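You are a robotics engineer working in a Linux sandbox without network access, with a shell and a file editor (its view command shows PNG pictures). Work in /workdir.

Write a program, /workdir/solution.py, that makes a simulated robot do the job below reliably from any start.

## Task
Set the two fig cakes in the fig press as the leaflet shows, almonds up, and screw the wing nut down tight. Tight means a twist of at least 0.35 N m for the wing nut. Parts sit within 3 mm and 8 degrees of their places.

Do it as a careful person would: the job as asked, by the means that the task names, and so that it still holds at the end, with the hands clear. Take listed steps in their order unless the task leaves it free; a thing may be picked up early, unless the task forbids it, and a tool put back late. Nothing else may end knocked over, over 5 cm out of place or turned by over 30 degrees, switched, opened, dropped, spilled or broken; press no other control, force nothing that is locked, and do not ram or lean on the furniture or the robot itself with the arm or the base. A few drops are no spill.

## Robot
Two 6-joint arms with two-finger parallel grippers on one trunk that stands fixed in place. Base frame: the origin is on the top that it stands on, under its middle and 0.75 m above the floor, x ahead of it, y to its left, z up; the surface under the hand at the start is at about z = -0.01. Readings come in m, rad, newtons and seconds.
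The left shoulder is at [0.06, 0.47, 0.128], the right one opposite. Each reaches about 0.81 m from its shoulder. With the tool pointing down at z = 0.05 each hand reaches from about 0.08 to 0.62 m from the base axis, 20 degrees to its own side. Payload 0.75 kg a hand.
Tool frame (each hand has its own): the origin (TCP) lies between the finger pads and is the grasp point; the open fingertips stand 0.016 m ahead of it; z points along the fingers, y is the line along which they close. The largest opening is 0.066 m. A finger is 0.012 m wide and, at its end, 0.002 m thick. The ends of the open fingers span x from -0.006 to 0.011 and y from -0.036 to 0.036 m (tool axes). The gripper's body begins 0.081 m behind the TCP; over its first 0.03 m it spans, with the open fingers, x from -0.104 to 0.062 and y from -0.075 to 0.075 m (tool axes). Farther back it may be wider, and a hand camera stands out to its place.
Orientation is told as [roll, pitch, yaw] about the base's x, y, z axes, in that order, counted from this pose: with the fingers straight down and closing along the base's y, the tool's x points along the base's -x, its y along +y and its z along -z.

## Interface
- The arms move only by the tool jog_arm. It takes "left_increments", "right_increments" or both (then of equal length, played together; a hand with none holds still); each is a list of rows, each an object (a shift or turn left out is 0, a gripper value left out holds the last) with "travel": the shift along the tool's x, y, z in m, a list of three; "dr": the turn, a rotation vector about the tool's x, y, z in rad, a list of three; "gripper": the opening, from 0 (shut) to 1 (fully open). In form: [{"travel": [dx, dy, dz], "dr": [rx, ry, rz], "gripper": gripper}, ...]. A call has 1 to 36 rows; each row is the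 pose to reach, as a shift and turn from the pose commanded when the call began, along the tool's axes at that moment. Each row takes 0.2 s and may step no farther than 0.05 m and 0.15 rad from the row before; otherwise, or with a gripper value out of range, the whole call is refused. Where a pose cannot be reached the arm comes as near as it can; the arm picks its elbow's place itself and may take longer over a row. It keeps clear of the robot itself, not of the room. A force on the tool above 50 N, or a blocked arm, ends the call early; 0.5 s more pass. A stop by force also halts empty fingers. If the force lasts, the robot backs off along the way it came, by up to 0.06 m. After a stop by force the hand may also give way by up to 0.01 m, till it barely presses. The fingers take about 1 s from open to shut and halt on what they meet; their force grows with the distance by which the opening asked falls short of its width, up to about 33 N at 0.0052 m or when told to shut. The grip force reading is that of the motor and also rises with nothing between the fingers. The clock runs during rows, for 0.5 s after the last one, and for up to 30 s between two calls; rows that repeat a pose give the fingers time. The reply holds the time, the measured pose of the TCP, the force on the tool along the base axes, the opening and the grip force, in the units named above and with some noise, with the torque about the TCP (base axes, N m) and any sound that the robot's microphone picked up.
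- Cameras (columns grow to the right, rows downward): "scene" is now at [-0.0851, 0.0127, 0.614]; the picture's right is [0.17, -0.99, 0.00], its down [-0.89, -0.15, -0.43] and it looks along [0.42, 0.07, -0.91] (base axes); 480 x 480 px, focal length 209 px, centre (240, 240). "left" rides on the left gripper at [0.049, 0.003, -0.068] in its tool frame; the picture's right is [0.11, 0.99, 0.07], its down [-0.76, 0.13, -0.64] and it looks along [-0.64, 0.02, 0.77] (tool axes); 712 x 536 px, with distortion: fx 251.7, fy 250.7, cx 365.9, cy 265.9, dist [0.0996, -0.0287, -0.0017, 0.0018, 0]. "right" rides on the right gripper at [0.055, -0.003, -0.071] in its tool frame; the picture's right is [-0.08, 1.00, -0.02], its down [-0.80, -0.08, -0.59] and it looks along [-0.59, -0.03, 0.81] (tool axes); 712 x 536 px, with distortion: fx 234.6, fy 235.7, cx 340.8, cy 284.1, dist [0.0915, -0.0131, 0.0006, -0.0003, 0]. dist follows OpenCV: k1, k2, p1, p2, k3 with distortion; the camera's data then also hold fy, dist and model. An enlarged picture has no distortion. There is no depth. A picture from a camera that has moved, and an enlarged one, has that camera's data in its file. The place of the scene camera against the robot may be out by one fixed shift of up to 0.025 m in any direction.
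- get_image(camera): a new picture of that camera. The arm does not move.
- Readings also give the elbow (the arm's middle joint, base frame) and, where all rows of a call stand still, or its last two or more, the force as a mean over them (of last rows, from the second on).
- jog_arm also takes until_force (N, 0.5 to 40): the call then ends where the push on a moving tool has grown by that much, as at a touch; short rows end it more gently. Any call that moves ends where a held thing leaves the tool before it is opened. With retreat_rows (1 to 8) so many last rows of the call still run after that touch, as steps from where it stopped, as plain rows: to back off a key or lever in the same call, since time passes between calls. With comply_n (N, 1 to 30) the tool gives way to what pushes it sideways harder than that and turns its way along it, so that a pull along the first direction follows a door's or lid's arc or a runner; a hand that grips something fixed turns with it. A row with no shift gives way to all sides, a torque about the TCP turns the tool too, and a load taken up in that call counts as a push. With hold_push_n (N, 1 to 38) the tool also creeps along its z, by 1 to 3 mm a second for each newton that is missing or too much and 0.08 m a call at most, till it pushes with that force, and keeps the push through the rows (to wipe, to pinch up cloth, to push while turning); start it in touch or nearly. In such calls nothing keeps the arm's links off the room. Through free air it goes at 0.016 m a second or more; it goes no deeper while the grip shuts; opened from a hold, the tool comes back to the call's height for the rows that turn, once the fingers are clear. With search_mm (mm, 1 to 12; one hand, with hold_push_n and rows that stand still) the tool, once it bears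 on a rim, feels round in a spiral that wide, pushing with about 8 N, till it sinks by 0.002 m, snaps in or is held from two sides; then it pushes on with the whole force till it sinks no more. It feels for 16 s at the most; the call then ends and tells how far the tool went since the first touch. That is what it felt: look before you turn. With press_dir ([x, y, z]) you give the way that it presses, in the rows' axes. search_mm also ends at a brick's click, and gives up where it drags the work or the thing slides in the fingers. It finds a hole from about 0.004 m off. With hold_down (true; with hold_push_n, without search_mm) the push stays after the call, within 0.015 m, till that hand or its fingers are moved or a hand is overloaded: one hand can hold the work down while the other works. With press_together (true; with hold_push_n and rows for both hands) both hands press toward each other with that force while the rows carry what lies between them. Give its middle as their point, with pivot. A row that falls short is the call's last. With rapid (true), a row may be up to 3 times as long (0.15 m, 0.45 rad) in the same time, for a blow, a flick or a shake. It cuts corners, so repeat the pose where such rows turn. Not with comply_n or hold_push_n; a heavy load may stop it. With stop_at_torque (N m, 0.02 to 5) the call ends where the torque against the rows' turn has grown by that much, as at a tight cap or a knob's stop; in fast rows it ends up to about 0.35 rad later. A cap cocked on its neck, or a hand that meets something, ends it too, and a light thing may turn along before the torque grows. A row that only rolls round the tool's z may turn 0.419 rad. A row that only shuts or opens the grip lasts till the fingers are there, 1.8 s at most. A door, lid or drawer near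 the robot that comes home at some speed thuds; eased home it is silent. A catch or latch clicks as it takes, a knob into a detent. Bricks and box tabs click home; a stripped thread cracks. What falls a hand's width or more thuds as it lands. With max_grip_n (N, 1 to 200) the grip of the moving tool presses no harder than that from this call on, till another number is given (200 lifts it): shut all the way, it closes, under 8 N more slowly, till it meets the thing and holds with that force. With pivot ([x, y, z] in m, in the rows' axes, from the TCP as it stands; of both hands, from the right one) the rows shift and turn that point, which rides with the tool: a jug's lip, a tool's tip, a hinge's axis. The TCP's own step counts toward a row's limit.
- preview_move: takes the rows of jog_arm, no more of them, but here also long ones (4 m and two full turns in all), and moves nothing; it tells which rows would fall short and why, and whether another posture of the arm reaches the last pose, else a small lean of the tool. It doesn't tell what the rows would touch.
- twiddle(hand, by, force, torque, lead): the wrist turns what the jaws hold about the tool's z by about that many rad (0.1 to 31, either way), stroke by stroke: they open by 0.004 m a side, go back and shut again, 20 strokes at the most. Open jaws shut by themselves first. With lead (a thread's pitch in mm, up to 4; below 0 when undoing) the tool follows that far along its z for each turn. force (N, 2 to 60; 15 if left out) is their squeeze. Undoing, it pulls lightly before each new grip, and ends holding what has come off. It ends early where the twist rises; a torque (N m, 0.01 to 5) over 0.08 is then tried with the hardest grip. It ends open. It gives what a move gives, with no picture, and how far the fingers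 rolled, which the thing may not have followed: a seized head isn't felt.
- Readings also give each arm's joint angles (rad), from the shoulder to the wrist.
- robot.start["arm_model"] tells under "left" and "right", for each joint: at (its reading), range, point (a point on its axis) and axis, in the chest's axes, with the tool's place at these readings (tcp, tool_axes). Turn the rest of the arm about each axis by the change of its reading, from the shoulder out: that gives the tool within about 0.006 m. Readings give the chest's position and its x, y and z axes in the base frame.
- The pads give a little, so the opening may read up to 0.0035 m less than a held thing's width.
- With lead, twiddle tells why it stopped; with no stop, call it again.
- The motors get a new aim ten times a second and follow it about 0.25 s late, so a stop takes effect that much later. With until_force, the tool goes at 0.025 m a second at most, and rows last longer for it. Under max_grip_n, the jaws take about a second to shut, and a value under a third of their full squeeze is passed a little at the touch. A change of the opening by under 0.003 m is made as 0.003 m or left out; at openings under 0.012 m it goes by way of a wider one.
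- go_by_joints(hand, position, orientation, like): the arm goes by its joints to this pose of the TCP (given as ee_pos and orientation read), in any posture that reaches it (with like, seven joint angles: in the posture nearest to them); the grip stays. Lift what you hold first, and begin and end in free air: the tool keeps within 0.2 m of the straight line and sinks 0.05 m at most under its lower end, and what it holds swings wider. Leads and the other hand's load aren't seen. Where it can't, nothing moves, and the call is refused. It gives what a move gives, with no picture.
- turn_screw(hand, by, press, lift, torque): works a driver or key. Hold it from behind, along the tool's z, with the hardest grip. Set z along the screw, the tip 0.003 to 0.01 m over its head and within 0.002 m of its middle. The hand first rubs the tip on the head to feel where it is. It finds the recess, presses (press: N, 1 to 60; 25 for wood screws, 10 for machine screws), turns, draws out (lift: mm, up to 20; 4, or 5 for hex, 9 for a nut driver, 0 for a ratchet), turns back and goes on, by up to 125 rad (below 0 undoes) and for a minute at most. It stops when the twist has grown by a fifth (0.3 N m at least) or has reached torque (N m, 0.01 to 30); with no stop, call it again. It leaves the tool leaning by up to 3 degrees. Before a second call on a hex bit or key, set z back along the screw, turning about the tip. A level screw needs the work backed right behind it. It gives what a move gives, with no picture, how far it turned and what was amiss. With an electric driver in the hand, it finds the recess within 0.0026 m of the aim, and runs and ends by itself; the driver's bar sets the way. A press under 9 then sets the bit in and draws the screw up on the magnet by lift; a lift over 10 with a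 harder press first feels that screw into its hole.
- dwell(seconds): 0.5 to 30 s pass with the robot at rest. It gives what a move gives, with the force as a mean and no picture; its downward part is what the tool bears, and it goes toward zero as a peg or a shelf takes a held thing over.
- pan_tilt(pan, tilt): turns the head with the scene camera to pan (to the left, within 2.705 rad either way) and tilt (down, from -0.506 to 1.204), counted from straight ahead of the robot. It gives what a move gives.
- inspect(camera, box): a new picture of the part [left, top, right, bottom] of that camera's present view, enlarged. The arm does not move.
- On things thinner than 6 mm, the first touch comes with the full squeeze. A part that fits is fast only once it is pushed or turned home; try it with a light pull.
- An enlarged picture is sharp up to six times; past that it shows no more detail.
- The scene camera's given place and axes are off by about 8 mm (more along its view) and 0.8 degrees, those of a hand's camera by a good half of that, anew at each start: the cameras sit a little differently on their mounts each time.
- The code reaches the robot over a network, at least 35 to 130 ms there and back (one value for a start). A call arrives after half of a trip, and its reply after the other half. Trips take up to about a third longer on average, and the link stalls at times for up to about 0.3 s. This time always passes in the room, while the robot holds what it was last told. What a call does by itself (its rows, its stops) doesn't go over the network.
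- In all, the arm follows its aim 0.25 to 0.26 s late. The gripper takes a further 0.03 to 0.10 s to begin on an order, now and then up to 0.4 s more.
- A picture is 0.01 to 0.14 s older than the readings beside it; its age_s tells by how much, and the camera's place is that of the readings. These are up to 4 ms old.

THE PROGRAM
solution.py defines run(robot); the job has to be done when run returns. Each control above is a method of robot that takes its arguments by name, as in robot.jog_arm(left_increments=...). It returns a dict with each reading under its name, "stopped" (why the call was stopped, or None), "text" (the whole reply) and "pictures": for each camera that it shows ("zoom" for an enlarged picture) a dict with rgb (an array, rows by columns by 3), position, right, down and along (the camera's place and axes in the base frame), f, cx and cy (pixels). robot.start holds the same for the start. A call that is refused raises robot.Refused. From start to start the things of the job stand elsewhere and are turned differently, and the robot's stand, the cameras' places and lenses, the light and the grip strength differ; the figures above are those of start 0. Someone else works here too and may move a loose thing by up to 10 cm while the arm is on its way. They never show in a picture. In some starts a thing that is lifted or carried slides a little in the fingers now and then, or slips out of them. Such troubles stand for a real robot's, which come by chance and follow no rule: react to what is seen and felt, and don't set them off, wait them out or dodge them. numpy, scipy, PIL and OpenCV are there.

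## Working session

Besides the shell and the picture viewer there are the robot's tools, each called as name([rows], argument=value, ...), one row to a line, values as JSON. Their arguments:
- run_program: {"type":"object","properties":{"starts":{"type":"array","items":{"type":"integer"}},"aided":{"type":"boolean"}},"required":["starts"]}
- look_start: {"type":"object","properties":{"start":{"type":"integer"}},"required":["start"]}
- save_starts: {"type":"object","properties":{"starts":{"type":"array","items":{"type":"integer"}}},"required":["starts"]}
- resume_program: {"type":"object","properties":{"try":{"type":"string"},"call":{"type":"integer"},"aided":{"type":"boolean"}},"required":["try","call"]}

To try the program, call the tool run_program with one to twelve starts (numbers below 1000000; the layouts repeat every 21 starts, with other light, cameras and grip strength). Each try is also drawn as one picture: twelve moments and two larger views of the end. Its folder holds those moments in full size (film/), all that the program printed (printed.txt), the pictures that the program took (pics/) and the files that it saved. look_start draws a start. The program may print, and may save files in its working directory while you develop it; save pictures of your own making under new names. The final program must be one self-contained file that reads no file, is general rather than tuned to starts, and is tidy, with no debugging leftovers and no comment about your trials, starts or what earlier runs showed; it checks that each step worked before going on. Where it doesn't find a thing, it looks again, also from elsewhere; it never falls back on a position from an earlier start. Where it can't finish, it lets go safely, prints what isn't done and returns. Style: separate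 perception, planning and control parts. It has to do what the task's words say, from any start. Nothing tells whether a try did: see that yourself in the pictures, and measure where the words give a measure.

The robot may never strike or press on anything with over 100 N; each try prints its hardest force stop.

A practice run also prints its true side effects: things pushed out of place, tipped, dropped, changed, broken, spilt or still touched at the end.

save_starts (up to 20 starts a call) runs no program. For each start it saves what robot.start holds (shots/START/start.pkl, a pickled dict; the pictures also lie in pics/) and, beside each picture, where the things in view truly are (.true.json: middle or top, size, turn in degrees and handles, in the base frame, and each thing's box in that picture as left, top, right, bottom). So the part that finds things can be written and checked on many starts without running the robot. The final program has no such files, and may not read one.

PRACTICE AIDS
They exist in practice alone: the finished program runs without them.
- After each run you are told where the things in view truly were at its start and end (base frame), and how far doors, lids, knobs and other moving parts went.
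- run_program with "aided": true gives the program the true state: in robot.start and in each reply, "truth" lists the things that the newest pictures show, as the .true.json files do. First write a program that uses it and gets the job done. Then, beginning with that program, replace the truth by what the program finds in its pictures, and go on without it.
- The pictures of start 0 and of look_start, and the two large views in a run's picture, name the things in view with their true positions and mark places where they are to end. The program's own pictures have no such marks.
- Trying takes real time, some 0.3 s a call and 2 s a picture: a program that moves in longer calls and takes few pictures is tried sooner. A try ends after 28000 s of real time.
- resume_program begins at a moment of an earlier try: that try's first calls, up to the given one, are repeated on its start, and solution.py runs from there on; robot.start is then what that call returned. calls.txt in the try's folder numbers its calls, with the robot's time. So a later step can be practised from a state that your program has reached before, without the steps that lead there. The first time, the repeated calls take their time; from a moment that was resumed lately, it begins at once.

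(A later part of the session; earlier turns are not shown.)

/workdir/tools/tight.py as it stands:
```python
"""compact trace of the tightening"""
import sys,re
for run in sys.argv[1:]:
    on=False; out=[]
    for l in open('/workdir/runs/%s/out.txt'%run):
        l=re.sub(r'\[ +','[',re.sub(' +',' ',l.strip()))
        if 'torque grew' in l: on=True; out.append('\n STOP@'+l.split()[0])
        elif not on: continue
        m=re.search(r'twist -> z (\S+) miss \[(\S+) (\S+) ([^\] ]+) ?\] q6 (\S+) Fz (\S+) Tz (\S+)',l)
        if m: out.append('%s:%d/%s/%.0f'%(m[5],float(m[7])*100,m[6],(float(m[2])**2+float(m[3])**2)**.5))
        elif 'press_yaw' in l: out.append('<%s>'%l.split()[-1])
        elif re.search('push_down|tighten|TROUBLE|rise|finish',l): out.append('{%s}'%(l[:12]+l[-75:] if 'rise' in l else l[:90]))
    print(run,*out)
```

run_program(starts=[3,11,12,13,14,15])

```text
start 3: the program ran to its end; ended at 1227 s after 1031 calls; force stops 0; side effects: none; picture: runs/027_start3/film.png
truly, at the start (base frame, m): press base middle [0.169, 0.049, 0.082], turned -101.0 degrees; steel mould middle [0.066, 0.306, 0.021], turned -128.0 degrees; fig cake middle [0.007, -0.153, 0.021], turned -87.0 degrees; wooden follower middle [0.244, -0.142, 0.02], turned -138.0 degrees; steel mould middle [0.185, 0.249, 0.021], turned -118.0 degrees; fig cake middle [0.04, -0.25, 0.021], turned -148.0 degrees; wooden follower middle [0.169, -0.311, 0.02], turned -32.0 degrees; press bar middle [0.322, -0.2, 0.006], turned -105.0 degrees; press spring middle [0.322, 0.325, 0.02], turned -128.0 degrees; brass washer middle [0.332, 0.247, 0.02], turned 101.0 degrees; wing nut middle [0.342, 0.155, 0.018], turned 6.0 degrees; leaflet middle [0.567,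 0.291, 0.124], turned -111.0 degrees; peg board middle [0.332, 0.247, 0.009], turned -88.0 degrees; fig board middle [0.029, -0.194, 0.002], turned -74.0 degrees; stoneware crock middle [0.401, -0.458, 0.072], turned -150.0 degrees
truly, at the end (base frame, m): press base middle [0.169, 0.05, 0.082], turned -102.0 degrees; steel mould middle [0.183, 0.121, 0.05], turned 24.0 degrees; fig cake middle [0.182, 0.122, 0.046], turned -50.0 degrees; wooden follower middle [0.183, 0.121, 0.083], turned -102.0 degrees; steel mould middle [0.155, -0.02, 0.05], turned 156.0 degrees; fig cake middle [0.155, -0.021, 0.046], turned -31.0 degrees; wooden follower middle [0.155, -0.02, 0.083], turned -101.0 degrees; press bar middle [0.169, 0.051, 0.104], turned -101.0 degrees; press spring middle [0.17, 0.051, 0.128], turned -172.0 degrees; brass washer middle [0.169, 0.051, 0.146], turned 71.0 degrees; wing nut middle [0.169, 0.05, 0.162], turned 1.0 degrees; stoneware crock middle [0.401, -0.458, 0.072], turned -150.0 degrees; peg board middle [0.331, 0.247, 0.009], turned -88.0 degrees; leaflet middle [0.567, 0.291, 0.124], turned -111.0 degrees
1028  finish -> nut at [ -0.4  -0.4 149.6]
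Done: the press is assembled and its nut is tight.
1031  end t=1334 cpu=95

start 11: the program ran to its end; ended at 1419 s after 1148 calls; force stops 0; side effects: none; picture: runs/027_start11/film.png
truly, at the start (base frame, m): press base middle [0.162, -0.001, 0.075], turned -96.0 degrees; steel mould middle [0.167, 0.341, 0.019], turned -139.0 degrees; fig cake middle [0.03, -0.211, 0.019], turned 78.0 degrees; wooden follower middle [0.265, -0.183, 0.018], turned -126.0 degrees; steel mould middle [0.145, 0.247, 0.019], turned -100.0 degrees; fig cake middle [-0.031, -0.304, 0.019], turned 35.0 degrees; wooden follower middle [0.193, -0.273, 0.018], turned -13.0 degrees; press bar middle [0.379, -0.14, 0.005], turned -123.0 degrees; press spring middle [0.262, 0.301, 0.018], turned -16.0 degrees; brass washer middle [0.294, 0.251, 0.018], turned 99.0 degrees; wing nut middle [0.316, 0.199, 0.016], turned 106.0 degrees; peg board middle [0.294, 0.251, 0.008], turned -81.0 degrees; leaflet middle [0.497, 0.266, 0.129], turned -107.0 degrees
truly, at the end (base frame, m): press base middle [0.157, -0.012, 0.075], turned -103.0 degrees; steel mould middle [0.172, 0.052, 0.045], turned -44.0 degrees; fig cake middle [0.171, 0.051, 0.041], turned 87.0 degrees; wooden follower middle [0.173, 0.052, 0.076], turned -104.0 degrees; steel mould middle [0.142, -0.076, 0.045], turned -96.0 degrees; fig cake middle [0.143, -0.076, 0.041], turned -13.0 degrees; wooden follower middle [0.142, -0.075, 0.076], turned 76.0 degrees; press bar middle [0.157, -0.012, 0.094], turned -104.0 degrees; press spring middle [0.158, -0.012, 0.117], turned 100.0 degrees; brass washer middle [0.158, -0.012, 0.133], turned 53.0 degrees; wing nut middle [0.157, -0.012, 0.147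], turned -134.0 degrees; stoneware crock middle [0.367, -0.54, 0.072], turned -126.0 degrees; peg board middle [0.294, 0.251, 0.008], turned -81.0 degrees; leaflet middle [0.497, 0.266, 0.129], turned -107.0 degrees
1145  finish -> nut at [ -0.3   0.4 149.6]
Done: the press is assembled and its nut is tight.
1148  end t=1702 cpu=91

start 12: the program ran to its end; ended at 1477 s after 1240 calls; force stops 0; side effects: none; picture: runs/027_start12/film.png
truly, at the start (base frame, m): press base middle [0.227, 0.045, 0.079], turned -109.0 degrees; steel mould middle [0.228, 0.377, 0.017], turned -141.0 degrees; fig cake middle [0.454, 0.263, 0.017], turned -107.0 degrees; wooden follower middle [0.291, -0.13, 0.016], turned -144.0 degrees; steel mould middle [0.28, 0.273, 0.017], turned -104.0 degrees; fig cake middle [0.423, 0.17, 0.017], turned -89.0 degrees; wooden follower middle [0.3, -0.243, 0.016], turned 5.0 degrees; press bar middle [0.441, -0.122, 0.002], turned -71.0 degrees; press spring middle [0.137, -0.116, 0.016], turned 36.0 degrees; brass washer middle [0.114, -0.198, 0.016], turned 85.0 degrees; wing nut middle [0.1, -0.259, 0.014], turned -47.0 degrees; fig board middle [0.445, 0.227, -0.002], turned -96.0 degrees; leaflet middle [0.653, 0.228, 0.115], turned -112.0 degrees; peg board middle [0.114, -0.198, 0.005], turned -113.0 degrees; stoneware crock middle [0.457, -0.501, 0.06], turned -117.0 degrees
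truly, at the end (base frame, m): press base middle [0.227, 0.044, 0.079], turned -110.0 degrees; steel mould middle [0.252, 0.112, 0.046], turned -87.0 degrees; wooden follower middle [0.252, 0.112, 0.081], turned -110.0 degrees; steel mould middle [0.202, -0.024, 0.046], turned 146.0 degrees; wooden follower middle [0.203, -0.024, 0.08], turned 70.0 degrees; press bar middle [0.228, 0.043, 0.101], turned -110.0 degrees; press spring middle [0.227, 0.044, 0.126], turned 136.0 degrees; brass washer middle [0.227, 0.043, 0.144], turned 76.0 degrees; wing nut middle [0.227, 0.044, 0.16], turned -69.0 degrees; stoneware crock middle [0.457, -0.501, 0.06], turned -117.0 degrees; peg board middle [0.114, -0.198, 0.005], turned -113.0 degrees
1237  finish -> nut at [ -1.8   0.3 149.1]
Done: the press is assembled and its nut is tight.
1240  end t=1684 cpu=99

start 13: the program ran to its end; ended at 453 s after 379 calls; force stops 0; side effects: none; picture: runs/027_start13/film.png
truly, at the start (base frame, m): press base middle [0.255, 0.1, 0.076], turned -83.0 degrees; steel mould middle [0.192, -0.233, 0.016], turned -108.0 degrees; fig cake middle [0.292, 0.374, 0.016], turned 83.0 degrees; wooden follower middle [0.206, -0.122, 0.015], turned -100.0 degrees; steel mould middle [0.188, 0.318, 0.016], turned -81.0 degrees; fig cake middle [0.326, 0.305, 0.016], turned -92.0 degrees; wooden follower middle [0.104, 0.338, 0.015], turned -15.0 degrees; press bar middle [0.385, -0.089, 0.001], turned -114.0 degrees; press spring middle [0.12, -0.101, 0.015], turned 14.0 degrees; brass washer middle [0.105, -0.165, 0.014], turned 94.0 degrees; wing nut middle [0.073, -0.224, 0.013], turned 68.0 degrees; stoneware crock middle [0.517, -0.367, 0.062], turned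 -104.0 degrees; leaflet middle [0.543, 0.382, 0.131], turned -79.0 degrees; fig board middle [0.312, 0.342, -0.003], turned -88.0 degrees
truly, at the end (base frame, m): press base middle [0.255, 0.1, 0.076], turned -83.0 degrees; steel mould middle [0.263, 0.03, 0.044], turned 64.0 degrees; fig cake middle [0.248, 0.17, 0.04], turned -178.0 degrees; wooden follower middle [0.206, -0.122, 0.015], turned -100.0 degrees; steel mould middle [0.247, 0.17, 0.044], turned 15.0 degrees; fig cake middle [0.262, 0.031, 0.04], turned -107.0 degrees; wooden follower middle [0.104, 0.338, 0.015], turned -15.0 degrees; press bar middle [0.385, -0.089, 0.001], turned -114.0 degrees; press spring middle [0.12, -0.101, 0.015], turned 14.0 degrees; brass washer middle [0.105, -0.165, 0.014], turned 94.0 degrees; wing nut middle [0.073, -0.224, 0.013], turned 68.0 degrees; leaflet middle [0.543, 0.382, 0.131], turned -79.0 degrees; fig board middle [0.312, 0.342, -0.003], turned -88.0 degrees; stoneware crock middle [0.517, -0.367, 0.062], turned -104.0 degrees
Not done: a nut is not in the press.
Not done: the nut is not tight.
 379  end t=456 cpu=58

start 14: the program ran to its end; ended at 1275 s after 1047 calls; force stops 0; side effects: none; picture: runs/027_start14/film.png
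truly, at the start (base frame, m): press base middle [0.214, 0.113, 0.074], turned -93.0 degrees; steel mould middle [0.312, -0.096, 0.015], turned -125.0 degrees; fig cake middle [0.362, 0.4, 0.015], turned -19.0 degrees; wooden follower middle [0.217, 0.353, 0.014], turned -147.0 degrees; steel mould middle [0.112, 0.3, 0.015], turned -86.0 degrees; fig cake middle [0.353, 0.33, 0.015], turned 107.0 degrees; wooden follower middle [0.308, -0.181, 0.014], turned 9.0 degrees; press bar middle [0.417, -0.09, 0.001], turned -88.0 degrees; press spring middle [0.183, -0.06, 0.014], turned -171.0 degrees; brass washer middle [0.18, -0.137, 0.014], turned -107.0 degrees; wing nut middle [0.177, -0.22, 0.012], turned -45.0 degrees; peg board middle [0.18, -0.137, 0.004], turned -89.0 degrees; fig board middle [0.35, 0.364, -0.003], turned -93.0 degrees; leaflet middle [0.574, 0.372, 0.12], turned -97.0 degrees
truly, at the end (base frame, m): press base middle [0.213, 0.112, 0.074], turned -105.0 degrees; steel mould middle [0.196, 0.046, 0.043], turned 26.0 degrees; wooden follower middle [0.231, 0.177, 0.075], turned 75.0 degrees; steel mould middle [0.231, 0.178, 0.043], turned 19.0 degrees; wooden follower middle [0.196, 0.047, 0.074], turned 75.0 degrees; press bar middle [0.214, 0.112, 0.094], turned -105.0 degrees; press spring middle [0.213, 0.111, 0.117], turned -97.0 degrees; brass washer middle [0.214, 0.112, 0.134], turned -108.0 degrees; wing nut middle [0.213, 0.112, 0.149], turned -33.0 degrees; fig board middle [0.35, 0.364, -0.003], turned -93.0 degrees; stoneware crock middle [0.544, -0.406, 0.065], turned -115.0 degrees; leaflet middle [0.574, 0.372, 0.12], turned -97.0 degrees
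1044  finish -> nut at [ -0.9  -0.1 149.8]
Done: the press is assembled and its nut is tight.
1047  end t=1384 cpu=93

start 15: the program ran to its end; ended at 1307 s after 1057 calls; force stops 0; side effects: none; picture: runs/027_start15/film.png
truly, at the start (base frame, m): press base middle [0.241, 0.06, 0.089], turned -80.0 degrees; steel mould middle [0.035, 0.2, 0.025], turned -48.0 degrees; fig cake middle [0.337, 0.363, 0.025], turned -88.0 degrees; wooden follower middle [0.358, -0.134, 0.024], turned -107.0 degrees; steel mould middle [0.35, -0.221, 0.025], turned -82.0 degrees; fig cake middle [0.287, 0.278, 0.025], turned 153.0 degrees; wooden follower middle [0.154, 0.255, 0.024], turned -33.0 degrees; press bar middle [0.434, -0.054, 0.009], turned -95.0 degrees; press spring middle [0.244, -0.17, 0.024], turned 168.0 degrees; brass washer middle [0.244, -0.258, 0.023], turned 96.0 degrees; wing nut middle [0.234, -0.337, 0.022], turned -92.0 degrees; peg board middle [0.244, -0.258, 0.012], turned -95.0 degrees; fig board middle [0.312, 0.318, 0.004], turned -95.0 degrees; leaflet middle [0.528, 0.404, 0.122], turned -68.0 degrees; stoneware crock middle [0.644, -0.339, 0.072], turned -118.0 degrees
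truly, at the end (base frame, m): press base middle [0.241, 0.06, 0.089], turned -80.0 degrees; steel mould middle [0.228, 0.134, 0.055], turned 7.0 degrees; wooden follower middle [0.254, -0.013, 0.09], turned -80.0 degrees; steel mould middle [0.254, -0.013, 0.055], turned 17.0 degrees; wooden follower middle [0.228, 0.134, 0.091], turned -80.0 degrees; press bar middle [0.24, 0.061, 0.112], turned -80.0 degrees; press spring middle [0.241, 0.061, 0.138], turned 177.0 degrees; brass washer middle [0.241, 0.06, 0.156], turned 119.0 degrees; wing nut middle [0.241, 0.06, 0.173], turned 9.0 degrees; fig board middle [0.312, 0.318, 0.004], turned -95.0 degrees; peg board middle [0.244, -0.258, 0.012], turned -95.0 degrees; leaflet middle [0.528, 0.404, 0.122], turned -68.0 degrees
1054  finish -> nut at [  0.    0.6 149. ]
Done: the press is assembled and its nut is tight.
1057  end t=1405 cpu=86
```

```bash
cd /workdir && for s in 3 11 12 13 14 15; do echo "== $s"; grep -h "TROUBLE\|!!\|finish ->\|Error\|end t=\|Traceback" runs/027_start$s/out.txt | cut -c1-220; done; python3 tools/tight.py 027_start3 027_start11 027_start12 027_start14 027_start15 2>&1 | cut -c1-900
```

```text
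== 3
  87   TROUBLE the mould is not where it was expected 330:1.3/-3.1/-5 330:1.2/-0.1/5 330:0.7/0.9/3 330:1.4/2.1/5
 960    !! jog_arm {'stopped': 'stopped in row 24 (left hand): the torque grew by the amount asked; the commanded pose is now the measured one'}
1028  finish -> nut at [ -0.4  -0.4 149.6]
1031  end t=1334 cpu=95
== 11
 994    !! jog_arm {'stopped': 'stopped in row 26 (right hand): the torque grew by the amount asked; the commanded pose is now the measured one'}
1085    !! jog_arm {'stopped': 'stopped in row 4 (right hand): the torque grew by the amount asked; the commanded pose is now the measured one'}
1145  finish -> nut at [ -0.3   0.4 149.6]
1148  end t=1702 cpu=91
== 12
1091    !! jog_arm {'stopped': 'stopped in row 25 (left hand): the torque grew by the amount asked; the commanded pose is now the measured one'}
1176    !! jog_arm {'stopped': 'stopped in row 3 (left hand): the torque grew by the amount asked; the commanded pose is now the measured one'}
1237  finish -> nut at [ -1.8   0.3 149.1]
1240  end t=1684 cpu=99
== 13
 358   TROUBLE the left arm was stopped: it fell short 
 361    TROUBLE the left arm was stopped: it fell short 
 364    TROUBLE the left arm was stopped: it fell short 
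 367    TROUBLE the left arm was stopped: it fell short 
 370    TROUBLE the left arm was stopped: it fell short 
 373    TROUBLE the left arm was stopped: it fell short 
 376    TROUBLE the left arm was stopped: it fell short 
 379  TROUBLE the left arm was stopped: it fell short 
 379  end t=456 cpu=58
== 14
 971    !! jog_arm {'stopped': 'stopped in row 3 (left hand): the torque grew by the amount asked; the commanded pose is now the measured one'}
1044  finish -> nut at [ -0.9  -0.1 149.8]
1047  end t=1384 cpu=93
== 15
 989    !! jog_arm {'stopped': 'stopped in row 25 (left hand): the torque grew by the amount asked; the commanded pose is now the measured one'}
1054  finish -> nut at [  0.    0.6 149. ]
1057  end t=1405 cpu=86
027_start3 
 STOP@960 57:-12/1/0 {961 push_down Tz -0.11 Fz -0} {964 push_down -> Tz -0.02 Fz 27 miss [0.2 0.1 0.1]} <-0.8> 58:22/26/0 62:23/33/0 66:27/25/0 70:32/30/0 74:32/30/0 77:33/28/0 <-0.3> 81:43/24/0 84:46/25/0 86:42/25/1 <-0.3> 90:38/24/1 94:38/26/2 98:23/24/2 <-0.6> 102:12/22/3 106:19/23/4 109:38/22/4 111:49/23/4 114:61/21/4 115:65/23/4 117:67/23/4 <-0.6> 118:68/23/4 120:68/21/4 121:78/22/4 122:76/22/4 123:80/24/3 124:81/23/3 125:80/23/3 <-0.7> 126:81/22/3 127:84/22/3 128:85/30/3 129:88/26/3 130:92/24/3 130:91/23/3 131:92/23/3 132:99/23/3 {1011 tighten -> True} {1012 push_down Tz 0.04 Fz 32} {1015 push_down -> Tz 0.05 Fz 2 miss [-0.2 -0.1 0.2]} {1021 rise ->7/-0.4/-4 181:0.4/-0.5/-2 190:0.6/-3.1/-5 203:1.0/-0.3/-5 F=[-0.1 0.7 -5.2]} {1028 finish -> nut at [-0.4 -0.4 149.6]}
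027_start11 
 STOP@994 74:3/1/0 {995 push_down Tz 0.09 Fz 0} {998 push_down -> Tz 0.17 Fz 24 miss [1.7 0.5 1.6]} <-1.9> 76:35/24/2 79:42/24/2 82:45/26/2 85:49/26/2 <-2.3> 88:51/22/2 90:56/21/2 92:57/22/2 95:60/21/2 <-2.5> 96:64/22/2 98:65/22/2 100:67/22/2 101:70/22/2 103:75/23/2 <-2.8> 104:73/22/2 105:80/22/2 106:79/22/2 107:83/22/2 108:78/21/3 109:80/20/3 110:81/24/3 110:85/24/3 <-3.6> 112:82/19/3 112:89/24/3 114:89/24/3 114:90/23/3 115:86/23/3 116:88/24/3 119:56/29/3 <-4.0> 121:46/30/2 126:30/20/2 130:27/23/2 134:27/28/1 138:21/22/2 142:24/20/1 146:25/20/0 151:16/30/0 155:21/23/1 157:35/24/1 162:19/25/2 <-4.3> 165:30/22/2 {1052 tighten -> False} {1053 push_down Tz 0.06 Fz 39} {1056 push_down -> Tz 0.07 Fz 7 miss [-0.1 0.1 -0.1]} {1062 rise ->/-2.7/-3 165:1.5/-3.6/-3 174:0.7/-0.2/-4 187:0.8/-1.9/-4 F=[-0.2 -0.8 -4.4]} 
 STOP@1085 -16:-11/-3/0 {1086 push_down Tz -0.08 Fz -4} {1089 push_down -> Tz -0.05 Fz 29 miss [0.2 0.1 0.5]} <-4.2> -14:30/30/0 -10:22/27/0 -7:36/29/1 -3:24/31/1 1:25/26/1 5:28/25/1 9:26/26/1 13:28/25/2 18:17/25/2 22:10/32/3 26:13/28/4 28:36/27/4 32:38/26/4 <-4.8> 35:42/24/4 38:43/26/4 41:49/24/4 <-4.7> 43:50/26/5 46:56/26/5 48:61/26/5 <-4.6> 50:62/30/5 52:62/29/5 53:71/23/5 55:72/23/5 56:73/22/5 <-4.7> 57:83/23/5 57:86/25/5 58:94/27/5 59:92/24/5 59:105/29/5 {1129 tighten -> True} {1130 push_down Tz 0.25 Fz 22} {1133 push_down -> Tz 0.20 Fz 2 miss [0.8 2.6 -0.1]} {1139 rise ->:0.3/3.7/-4 165:0.8/3.3/-4 174:0.8/1.6/-3 187:0.5/-1.0/-4 F=[-1. -5.1 -4.5]} {1145 finish -> nut at [-0.3 0.4 149.6]}
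027_start12 
 STOP@1091 63:-3/2/0 {1092 push_down Tz -0.08 Fz 2} {1095 push_down -> Tz 0.04 Fz 27 miss [0.1 -0. 0.2]} <0.0> 65:25/24/0 69:22/25/0 73:30/24/0 77:31/21/1 81:23/22/1 85:15/20/2 90:4/21/5 93:19/23/6 96:41/19/6 99:41/18/6 <0.0> 102:50/20/6 104:49/18/7 107:55/17/6 <0.1> 109:60/20/6 111:63/20/6 112:65/20/6 114:67/21/6 <0.1> 116:66/23/6 118:65/22/6 120:61/24/6 123:44/19/6 <0.1> 126:40/22/6 129:46/18/6 132:48/22/5 <0.0> 135:45/19/5 138:45/24/5 142:34/22/5 <-0.0> 146:37/20/5 149:40/22/5 153:30/20/5 <0.1> 156:34/24/5 160:28/23/4 164:35/23/4 {1144 tighten -> False} {1145 push_down Tz 0.11 Fz 33} {1148 push_down -> Tz 0.13 Fz 8 miss [-0.1 0.1 0.1]} {1154 rise ->5/-2.1/-4 176:0.6/-2.2/-5 185:0.7/-0.7/-5 198:0.2/-1.6/-4 F=[-1.8 6.4 -4.1]} 
 STOP@1176 -38:-10/3/0 {1177 push_down Tz -0.03 Fz 5} {1180 push_down -> Tz 0.05 Fz 25 miss [0. 0.5 2. ]} <-0.5> -36:33/24/1 -33:39/27/1 -30:45/21/0 -27:42/26/0 <-0.4> -24:42/21/0 -20:40/22/1 -17:41/29/1 <-0.4> -13:17/25/2 -8:18/28/2 -5:30/29/3 -2:43/27/3 1:48/28/3 4:43/30/3 <-0.4> 7:43/28/3 10:46/32/3 13:46/32/3 <-0.4> 16:46/27/3 18:52/33/3 21:55/29/3 <-0.4> 23:65/27/3 23:73/22/3 26:67/25/3 27:62/22/3 29:70/29/3 <-0.5> 30:86/24/3 30:96/21/3 {1221 tighten -> True} {1222 push_down Tz 0.00 Fz 32} {1225 push_down -> Tz 0.06 Fz 3 miss [0. -0.1 0.1]} {1231 rise ->8/-0.0/-5 177:0.7/-0.8/-4 186:0.9/-2.0/-5 199:0.3/-1.1/-5 F=[-1.1 3.7 -4.9]} {1237 finish -> nut at [-1.8 0.3 149.1]}
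027_start14 
 STOP@971 -88:-17/1/0 {972 push_down Tz -0.16 Fz -0} {975 push_down -> Tz -0.18 Fz 26 miss [-0.3 -0.3 -0.1]} <-11.1> -87:28/31/0 -83:27/33/0 -79:33/25/0 -75:33/26/0 -72:39/22/0 <-11.1> -69:50/30/0 -67:46/24/0 -63:52/29/0 <-11.0> -61:52/25/1 -58:50/31/1 -55:45/31/1 <-11.0> -52:47/32/2 -48:17/29/2 <-11.0> -44:24/29/3 -41:40/26/3 -39:63/34/3 -37:69/34/3 -36:68/33/3 -34:74/34/3 -33:74/34/3 <-11.0> -32:73/34/3 -31:74/33/3 -30:76/30/3 -29:71/28/3 -23:23/30/3 <-11.1> -23:78/34/3 -19:28/34/3 -19:84/30/3 -18:91/27/3 -15:64/37/3 <-11.2> -15:84/30/3 -15:88/28/3 -13:65/25/3 -8:43/34/3 -8:82/29/3 -8:96/28/3 {1028 tighten -> True} {1029 push_down Tz 0.11 Fz 24} {1032 push_down -> Tz 0.23 Fz 0 miss [0.6 -0.7 0.3]} {1038 rise ->8/-0.3/-5 169:0.5/-1.7/-5 178:0.6/-1.7/-5 191:0.3/-0.6/-6 F=[0.4 -1.5 -6.1]} {1044 finish -> nut at [-0.9 -0.1 149.8]}
027_start15 
 STOP@989 63:-24/2/0 {990 push_down Tz -0.25 Fz 1} {993 push_down -> Tz -0.11 Fz 29 miss [-0. 0. -0.]} <-0.3> 63:44/28/0 67:24/29/0 71:27/34/0 74:47/32/0 76:55/23/0 80:26/25/0 <-0.2> 83:56/32/1 86:33/25/1 90:32/26/1 <-0.1> 93:50/23/1 95:49/31/2 99:36/25/2 <-0.1> 103:25/22/3 107:28/23/4 110:49/24/4 111:80/27/4 113:55/25/5 <-0.1> 115:76/27/5 117:35/27/5 118:92/21/4 120:71/24/4 122:60/25/4 <-0.5> 125:45/28/4 129:27/20/4 131:64/20/4 132:83/25/4 <0.1> 136:30/27/4 136:93/22/4 136:103/21/4 {1037 tighten -> True} {1038 push_down Tz -0.02 Fz 29} {1041 push_down -> Tz 0.01 Fz 7 miss [-0.3 0.1 -0. ]} {1047 rise ->6/-0.9/-4 191:1.0/-1.7/-4 200:0.4/-1.3/-4 213:2.2/0.7/-5 F=[-4.7 10.2 -5.4]} {1054 finish -> nut at [0. 0.6 149. ]}
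```

```bash
cd /workdir && awk '$1>=985 && $1<=1145' runs/027_start11/out.txt | cut -c1-170
```

```text
 986   twist -> z 153.6 miss [ 0.2 -0.6 -0. ] q6 -100 Fz -1 Tz 0.00 w 65.5
 988   fit#134 nut q=0.58 d=[ 0.1 -0.1  0.1] r=[-0.   0.  -0.4]
 988   fit#135 nut q=0.58 d=[ 0.1 -0.   0.1] r=[ 0.  0. -0.]
 993   grip -> w=16.9 f=21.0
 994    !! jog_arm {'stopped': 'stopped in row 26 (right hand): the torque grew by the amount asked; the commanded pose is now the measured one'}
 994   twist -> z 155.3 miss [0. 0. 0.] q6 74 Fz 1 Tz 0.03 w 16.0
 995    grip -> w=15.8 f=26.8
 995    push_down Tz 0.09 Fz 0
 998    push_down -> Tz 0.17 Fz 24 miss [1.7 0.5 1.6]
1000     fit#136 bar q=0.64 d=[0.2 4.4 0. ] r=[ 0.  -0.  -1.9]
1000    press_yaw -> -1.9
1001    twist -> z 152.7 miss [2.  0.1 2.5] q6 76 Fz 24 Tz 0.35 w 15.4
1002    twist -> z 152.6 miss [ 2.1 -0.1  2.6] q6 79 Fz 24 Tz 0.42 w 15.4
1003    twist -> z 152.6 miss [ 2.  -0.4  2.6] q6 82 Fz 26 Tz 0.45 w 15.4
1004    twist -> z 152.6 miss [2.3 0.6 2.7] q6 85 Fz 26 Tz 0.49 w 15.6
1006     fit#137 bar q=0.63 d=[-0.3  1.2  0. ] r=[ 0.  -0.  -2.3]
1006    press_yaw -> -2.3
1007    twist -> z 152.6 miss [2.3 0.6 2.7] q6 88 Fz 22 Tz 0.51 w 15.6
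1008    twist -> z 152.6 miss [2.3 0.6 2.7] q6 90 Fz 21 Tz 0.57 w 15.6
1009    twist -> z 152.6 miss [2.3 0.6 2.7] q6 92 Fz 22 Tz 0.58 w 15.6
1010    twist -> z 152.5 miss [2.3 0.6 2.8] q6 95 Fz 21 Tz 0.60 w 15.6
1012     fit#138 bar q=0.66 d=[-0.3  0.2  0. ] r=[ 0.  -0.  -2.5]
1012    press_yaw -> -2.5
1013    twist -> z 152.5 miss [2.3 0.6 2.8] q6 96 Fz 22 Tz 0.64 w 15.6
1014    twist -> z 152.6 miss [2.4 0.7 2.7] q6 98 Fz 22 Tz 0.65 w 15.6
1015    twist -> z 152.6 miss [2.4 0.7 2.7] q6 100 Fz 22 Tz 0.67 w 15.6
1016    twist -> z 152.6 miss [2.4 0.7 2.7] q6 101 Fz 22 Tz 0.70 w 15.6
1017    twist -> z 152.6 miss [2.4 0.7 2.7] q6 103 Fz 23 Tz 0.75 w 15.6
1019     fit#139 bar q=0.68 d=[-0.7 -0.3  0. ] r=[ 0.  -0.  -2.8]
1019    press_yaw -> -2.8
1020    twist -> z 152.6 miss [2.4 0.7 2.7] q6 104 Fz 22 Tz 0.73 w 15.6
1021    twist -> z 152.6 miss [2.4 0.7 2.7] q6 105 Fz 22 Tz 0.80 w 15.6
1022    twist -> z 152.6 miss [2.4 0.7 2.7] q6 106 Fz 22 Tz 0.79 w 15.6
1023    twist -> z 152.6 miss [2.4 0.7 2.7] q6 107 Fz 22 Tz 0.83 w 15.8
1024    twist -> z 152.5 miss [2.5 1.  2.8] q6 108 Fz 21 Tz 0.78 w 15.8
1025    twist -> z 152.5 miss [2.5 1.2 2.8] q6 109 Fz 20 Tz 0.80 w 15.8
1026    twist -> z 152.5 miss [2.5 1.1 2.8] q6 110 Fz 24 Tz 0.81 w 15.8
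1027    twist -> z 152.5 miss [2.5 1.1 2.8] q6 110 Fz 24 Tz 0.85 w 15.8
1029     fit#140 bar q=0.69 d=[-1.2 -1.7  0. ] r=[ 0.  -0.  -3.6]
1029    press_yaw -> -3.6
1030    twist -> z 152.5 miss [2.6 1.5 2.7] q6 112 Fz 19 Tz 0.82 w 16.0
1031    twist -> z 152.5 miss [2.7 1.5 2.7] q6 112 Fz 24 Tz 0.89 w 16.0
1032    twist -> z 152.5 miss [2.7 1.5 2.7] q6 114 Fz 24 Tz 0.89 w 16.0
1033    twist -> z 152.5 miss [2.7 1.5 2.7] q6 114 Fz 23 Tz 0.90 w 16.0
1034    twist -> z 152.4 miss [2.8 1.4 2.8] q6 115 Fz 23 Tz 0.86 w 16.3
1035    twist -> z 152.4 miss [2.8 1.4 2.8] q6 116 Fz 24 Tz 0.88 w 16.3
1036    twist -> z 152.3 miss [2.5 1.1 2.9] q6 119 Fz 29 Tz 0.56 w 16.1
1038     fit#141 bar q=0.67 d=[-1.8 -2.3  0. ] r=[ 0. -0. -4.]
1038    press_yaw -> -4.0
1039    twist -> z 152.2 miss [2.1 0.6 3.1] q6 121 Fz 30 Tz 0.46 w 16.1
1040    twist -> z 152.0 miss [1.8 0.5 3.3] q6 126 Fz 20 Tz 0.30 w 16.0
1041    twist -> z 152.0 miss [1.7 0.5 3.3] q6 130 Fz 23 Tz 0.27 w 16.0
1042    twist -> z 152.0 miss [1.4 0.5 3.3] q6 134 Fz 28 Tz 0.27 w 16.0
1043    twist -> z 152.0 miss [1.2 0.9 3.3] q6 138 Fz 22 Tz 0.21 w 16.0
1044    twist -> z 152.0 miss [0.9 0.8 3.3] q6 142 Fz 20 Tz 0.24 w 16.0
1045    twist -> z 151.9 miss [0.2 0.4 3.4] q6 146 Fz 20 Tz 0.25 w 16.0
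1046    twist -> z 151.9 miss [-0.3  0.3  3.4] q6 151 Fz 30 Tz 0.16 w 15.8
1047    twist -> z 152.0 miss [-0.4  0.4  3.3] q6 155 Fz 23 Tz 0.21 w 15.8
1048    twist -> z 152.0 miss [-0.6  0.4  3.3] q6 157 Fz 24 Tz 0.35 w 15.8
1049    twist -> z 151.9 miss [-1.5  0.5  3.4] q6 162 Fz 25 Tz 0.19 w 15.8
1051     fit#142 bar q=0.73 d=[-1.7 -2.   0. ] r=[ 0.  -0.  -4.3]
1051    press_yaw -> -4.3
1052    twist -> z 151.9 miss [-1.9  0.6  3.4] q6 165 Fz 22 Tz 0.30 w 15.8
1052   tighten -> False
1053   push_down Tz 0.06 Fz 39
1056   push_down -> Tz 0.07 Fz 7 miss [-0.1  0.1 -0.1]
1062   rise ->  | 163:1.3/-2.2/-4 163:0.7/0.7/-4 163:1.0/2.8/-4 163:0.9/2.8/1 162:2.0/-3.3/-3 162:0.4/-2.5/1 162:0.4/-2.5/-2 162:0.4/-2.5/-2 162:0.7/-1.3/-4 162:0.9/-0.4/
1069   fit#143 nut q=0.55 d=[-0.  0. -0.] r=[ 0. -0. -0.]
1069   fit#144 nut q=0.55 d=[-0.  0. -0.] r=[-0. -0. -0.]
1083   approach ->  | 195:0.6/-0.6/4 188:1.3/0.9/3 184:0.6/1.0/3 182:0.7/-0.7/3 178:0.3/0.3/3 174:0.8/-1.8/2 170:0.4/-0.8/2 166:0.5/-2.3/3 162:0.3/0.6/1 158:0.9/0.9/4 157
1084   grip -> w=17.5 f=24.4
1085    !! jog_arm {'stopped': 'stopped in row 4 (right hand): the torque grew by the amount asked; the commanded pose is now the measured one'}
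1085   twist -> z 152.6 miss [0. 0. 0.] q6 -16 Fz -3 Tz -0.11 w 17.5
1086    grip -> w=17.5 f=24.8
1086    push_down Tz -0.08 Fz -4
1089    push_down -> Tz -0.05 Fz 29 miss [0.2 0.1 0.5]
1091     fit#145 bar q=0.72 d=[-0.4  2.   0. ] r=[ 0.  -0.  -4.2]
1091    press_yaw -> -4.2
1092    twist -> z 152.0 miss [0.2 0.2 0.6] q6 -14 Fz 30 Tz 0.30 w 17.5
1093    twist -> z 152.0 miss [0.3 0.2 0.6] q6 -10 Fz 27 Tz 0.22 w 17.5
1094    twist -> z 152.0 miss [0.4 0.6 0.6] q6 -7 Fz 29 Tz 0.36 w 17.7
1095    twist -> z 151.9 miss [0.5 0.7 0.7] q6 -3 Fz 31 Tz 0.24 w 17.7
1096    twist -> z 151.8 miss [0.7 0.7 0.8] q6 1 Fz 26 Tz 0.25 w 17.7
1097    twist -> z 151.8 miss [0.8 0.7 0.8] q6 5 Fz 25 Tz 0.29 w 17.7
1098    twist -> z 151.8 miss [0.9 0.8 0.8] q6 9 Fz 26 Tz 0.26 w 17.7
1099    twist -> z 151.8 miss [1.1 1.3 0.8] q6 13 Fz 25 Tz 0.28 w 17.7
1100    twist -> z 151.8 miss [1.6 1.8 0.8] q6 18 Fz 25 Tz 0.17 w 17.7
1101    twist -> z 151.8 miss [2.5 2.1 0.9] q6 22 Fz 32 Tz 0.10 w 17.5
1102    twist -> z 151.7 miss [2.9 2.4 0.9] q6 26 Fz 28 Tz 0.13 w 17.1
1103    twist -> z 151.7 miss [3.1 2.5 0.9] q6 28 Fz 27 Tz 0.36 w 16.9
1104    twist -> z 151.7 miss [3.3 2.4 0.9] q6 32 Fz 26 Tz 0.38 w 16.9
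1106     fit#146 bar q=0.60 d=[-0.9  0.1  0. ] r=[ 0.  -0.  -4.8]
1106    press_yaw -> -4.8
1107    twist -> z 151.9 miss [3.7 2.1 0.7] q6 35 Fz 24 Tz 0.42 w 16.9
1108    twist -> z 151.9 miss [3.9 2.  0.7] q6 38 Fz 26 Tz 0.43 w 16.9
1109    twist -> z 151.9 miss [4.1 1.8 0.7] q6 41 Fz 24 Tz 0.49 w 16.9
1111     fit#147 bar q=0.60 d=[-0.   3.4  0. ] r=[ 0.  -0.  -4.7]
1111    press_yaw -> -4.7
1112    twist -> z 151.9 miss [4.2 1.7 0.7] q6 43 Fz 26 Tz 0.50 w 16.9
1113    twist -> z 151.9 miss [4.3 1.5 0.7] q6 46 Fz 26 Tz 0.56 w 16.9
1114    twist -> z 151.9 miss [4.5 1.4 0.7] q6 48 Fz 26 Tz 0.61 w 16.9
1116     fit#148 bar q=0.65 d=[0.1 3.2 0. ] r=[ 0.  -0.  -4.6]
1116    press_yaw -> -4.6
1117    twist -> z 151.9 miss [4.6 1.3 0.8] q6 50 Fz 30 Tz 0.62 w 17.1
1118    twist -> z 151.9 miss [4.7 1.2 0.8] q6 52 Fz 29 Tz 0.62 w 17.1
1119    twist -> z 151.8 miss [4.7 1.2 0.9] q6 53 Fz 23 Tz 0.71 w 17.1
1120    twist -> z 151.8 miss [4.8 1.2 0.9] q6 55 Fz 23 Tz 0.72 w 17.1
1121    twist -> z 151.8 miss [4.8 1.1 0.9] q6 56 Fz 22 Tz 0.73 w 17.1
1123     fit#149 bar q=0.60 d=[0.1 3.2 0. ] r=[ 0.  -0.  -4.7]
1123    press_yaw -> -4.7
1124    twist -> z 151.6 miss [4.8 1.1 1.1] q6 57 Fz 23 Tz 0.83 w 17.1
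1125    twist -> z 151.6 miss [4.8 1.3 1.1] q6 57 Fz 25 Tz 0.86 w 17.1
1126    twist -> z 151.6 miss [5.1 1.2 1.1] q6 58 Fz 27 Tz 0.94 w 17.3
1127    twist -> z 151.6 miss [5.3 1.2 1. ] q6 59 Fz 24 Tz 0.92 w 17.5
1128    twist -> z 151.6 miss [5.3 1.2 1. ] q6 59 Fz 29 Tz 1.05 w 17.7
1129   tighten -> True
1130   push_down Tz 0.25 Fz 22
1133   push_down -> Tz 0.20 Fz 2 miss [ 0.8  2.6 -0.1]
1139   rise ->  | 155:2.7/0.7/-4 159:0.3/3.7/-4 165:0.8/3.3/-4 174:0.8/1.6/-3 187:0.5/-1.0/-4 F=[-1.  -5.1 -4.5]
1145   fit#150 nut q=0.55 d=[-0. -0. -0.] r=[-0. -0.  0.]
1145   fit#151 nut q=0.56 d=[-0. -0. -0.] r=[0. 0. 0.]
1145  finish -> nut at [ -0.3   0.4 149.6]
```

```bash
cd /workdir && awk '$1>=335' runs/027_start13/out.txt | cut -c1-260; sed -n 350,365p runs/027_start13/calls.txt | cut -c1-300
```

```text
 338   press_down -> 0.1 | 98:0.2/-0.4/3 96:0.2/0.0/3 94:0.5/-0.6/4 92:0.2/-0.6/3 88:0.1/-0.1/4 85:0.1/0.1/3 F=[ 1.7 -1.8  3.3]
 344   rise ->  | 88:0.6/-3.8/-4 92:0.7/0.0/-3 98:0.3/-1.6/-5 107:0.2/-0.6/-5 110:0.6/-0.6/-5 F=[ 0.6 -0.8 -5.3]
 352   fit#45 cake q=0.47 d=[-1.5 -0.1  1.2] r=[-2.4  0.4  0.2]
 352   fit#46 cake q=0.45 d=[-1.1 -0.2  3. ] r=[-2.9 -1.  -0. ]
 352   fit#47 cake q=0.47 d=[-0. -0.  0.] r=[-0.1  0.2 -0.1]
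 352   fit#48 cake q=0.47 d=[-0. -0. -0.] r=[-0.1  0.2 -0.1]
 352   holds cake True [-1.5 -0.2  1.2] tilt 2.2 spin -60.1
 352  fill ======== follower 70  t=425 cpu=57
 352   next_move -> left cost 1.6 lean 10 w 40.0 to [252.4 168.6  55.1]
 358   TROUBLE the left arm was stopped: it fell short 
Setback: the left arm was stopped: it fell short.
 358   recover 
 361    TROUBLE the left arm was stopped: it fell short 
Setback: the left arm was stopped: it fell short.
 361   recover 
 364    TROUBLE the left arm was stopped: it fell short 
Setback: the left arm was stopped: it fell short.
 364   recover 
 367    TROUBLE the left arm was stopped: it fell short 
Setback: the left arm was stopped: it fell short.
 367   recover 
 370    TROUBLE the left arm was stopped: it fell short 
Setback: the left arm was stopped: it fell short.
 370   recover 
 373    TROUBLE the left arm was stopped: it fell short 
Setback: the left arm was stopped: it fell short.
 373   recover 
 376    TROUBLE the left arm was stopped: it fell short 
Setback: the left arm was stopped: it fell short.
 379  TROUBLE the left arm was stopped: it fell short 
The hands may not be clear: the left arm was stopped: it fell short.
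Not done: a follower is not in the press.
Not done: a follower is not in the press.
Not done: a bar is not in the press.
Not done: a spring is not in the press.
Not done: a washer is not in the press.
Not done: a nut is not in the press.
Not done: the nut is not tight.
 379  end t=456 cpu=58
350 401.8 s jog_arm
351 402.8 s dwell
352 402.9 s inspect
353 404.7 s jog_arm
354 409.0 s jog_arm
355 410.0 s dwell
356 410.1 s inspect
357 411.2 s jog_arm
358 414.6 s jog_arm
359 415.7 s dwell
360 418.7 s jog_arm
361 421.3 s jog_arm
362 422.3 s dwell
363 423.8 s jog_arm
364 426.8 s jog_arm
365 427.8 s dwell
```

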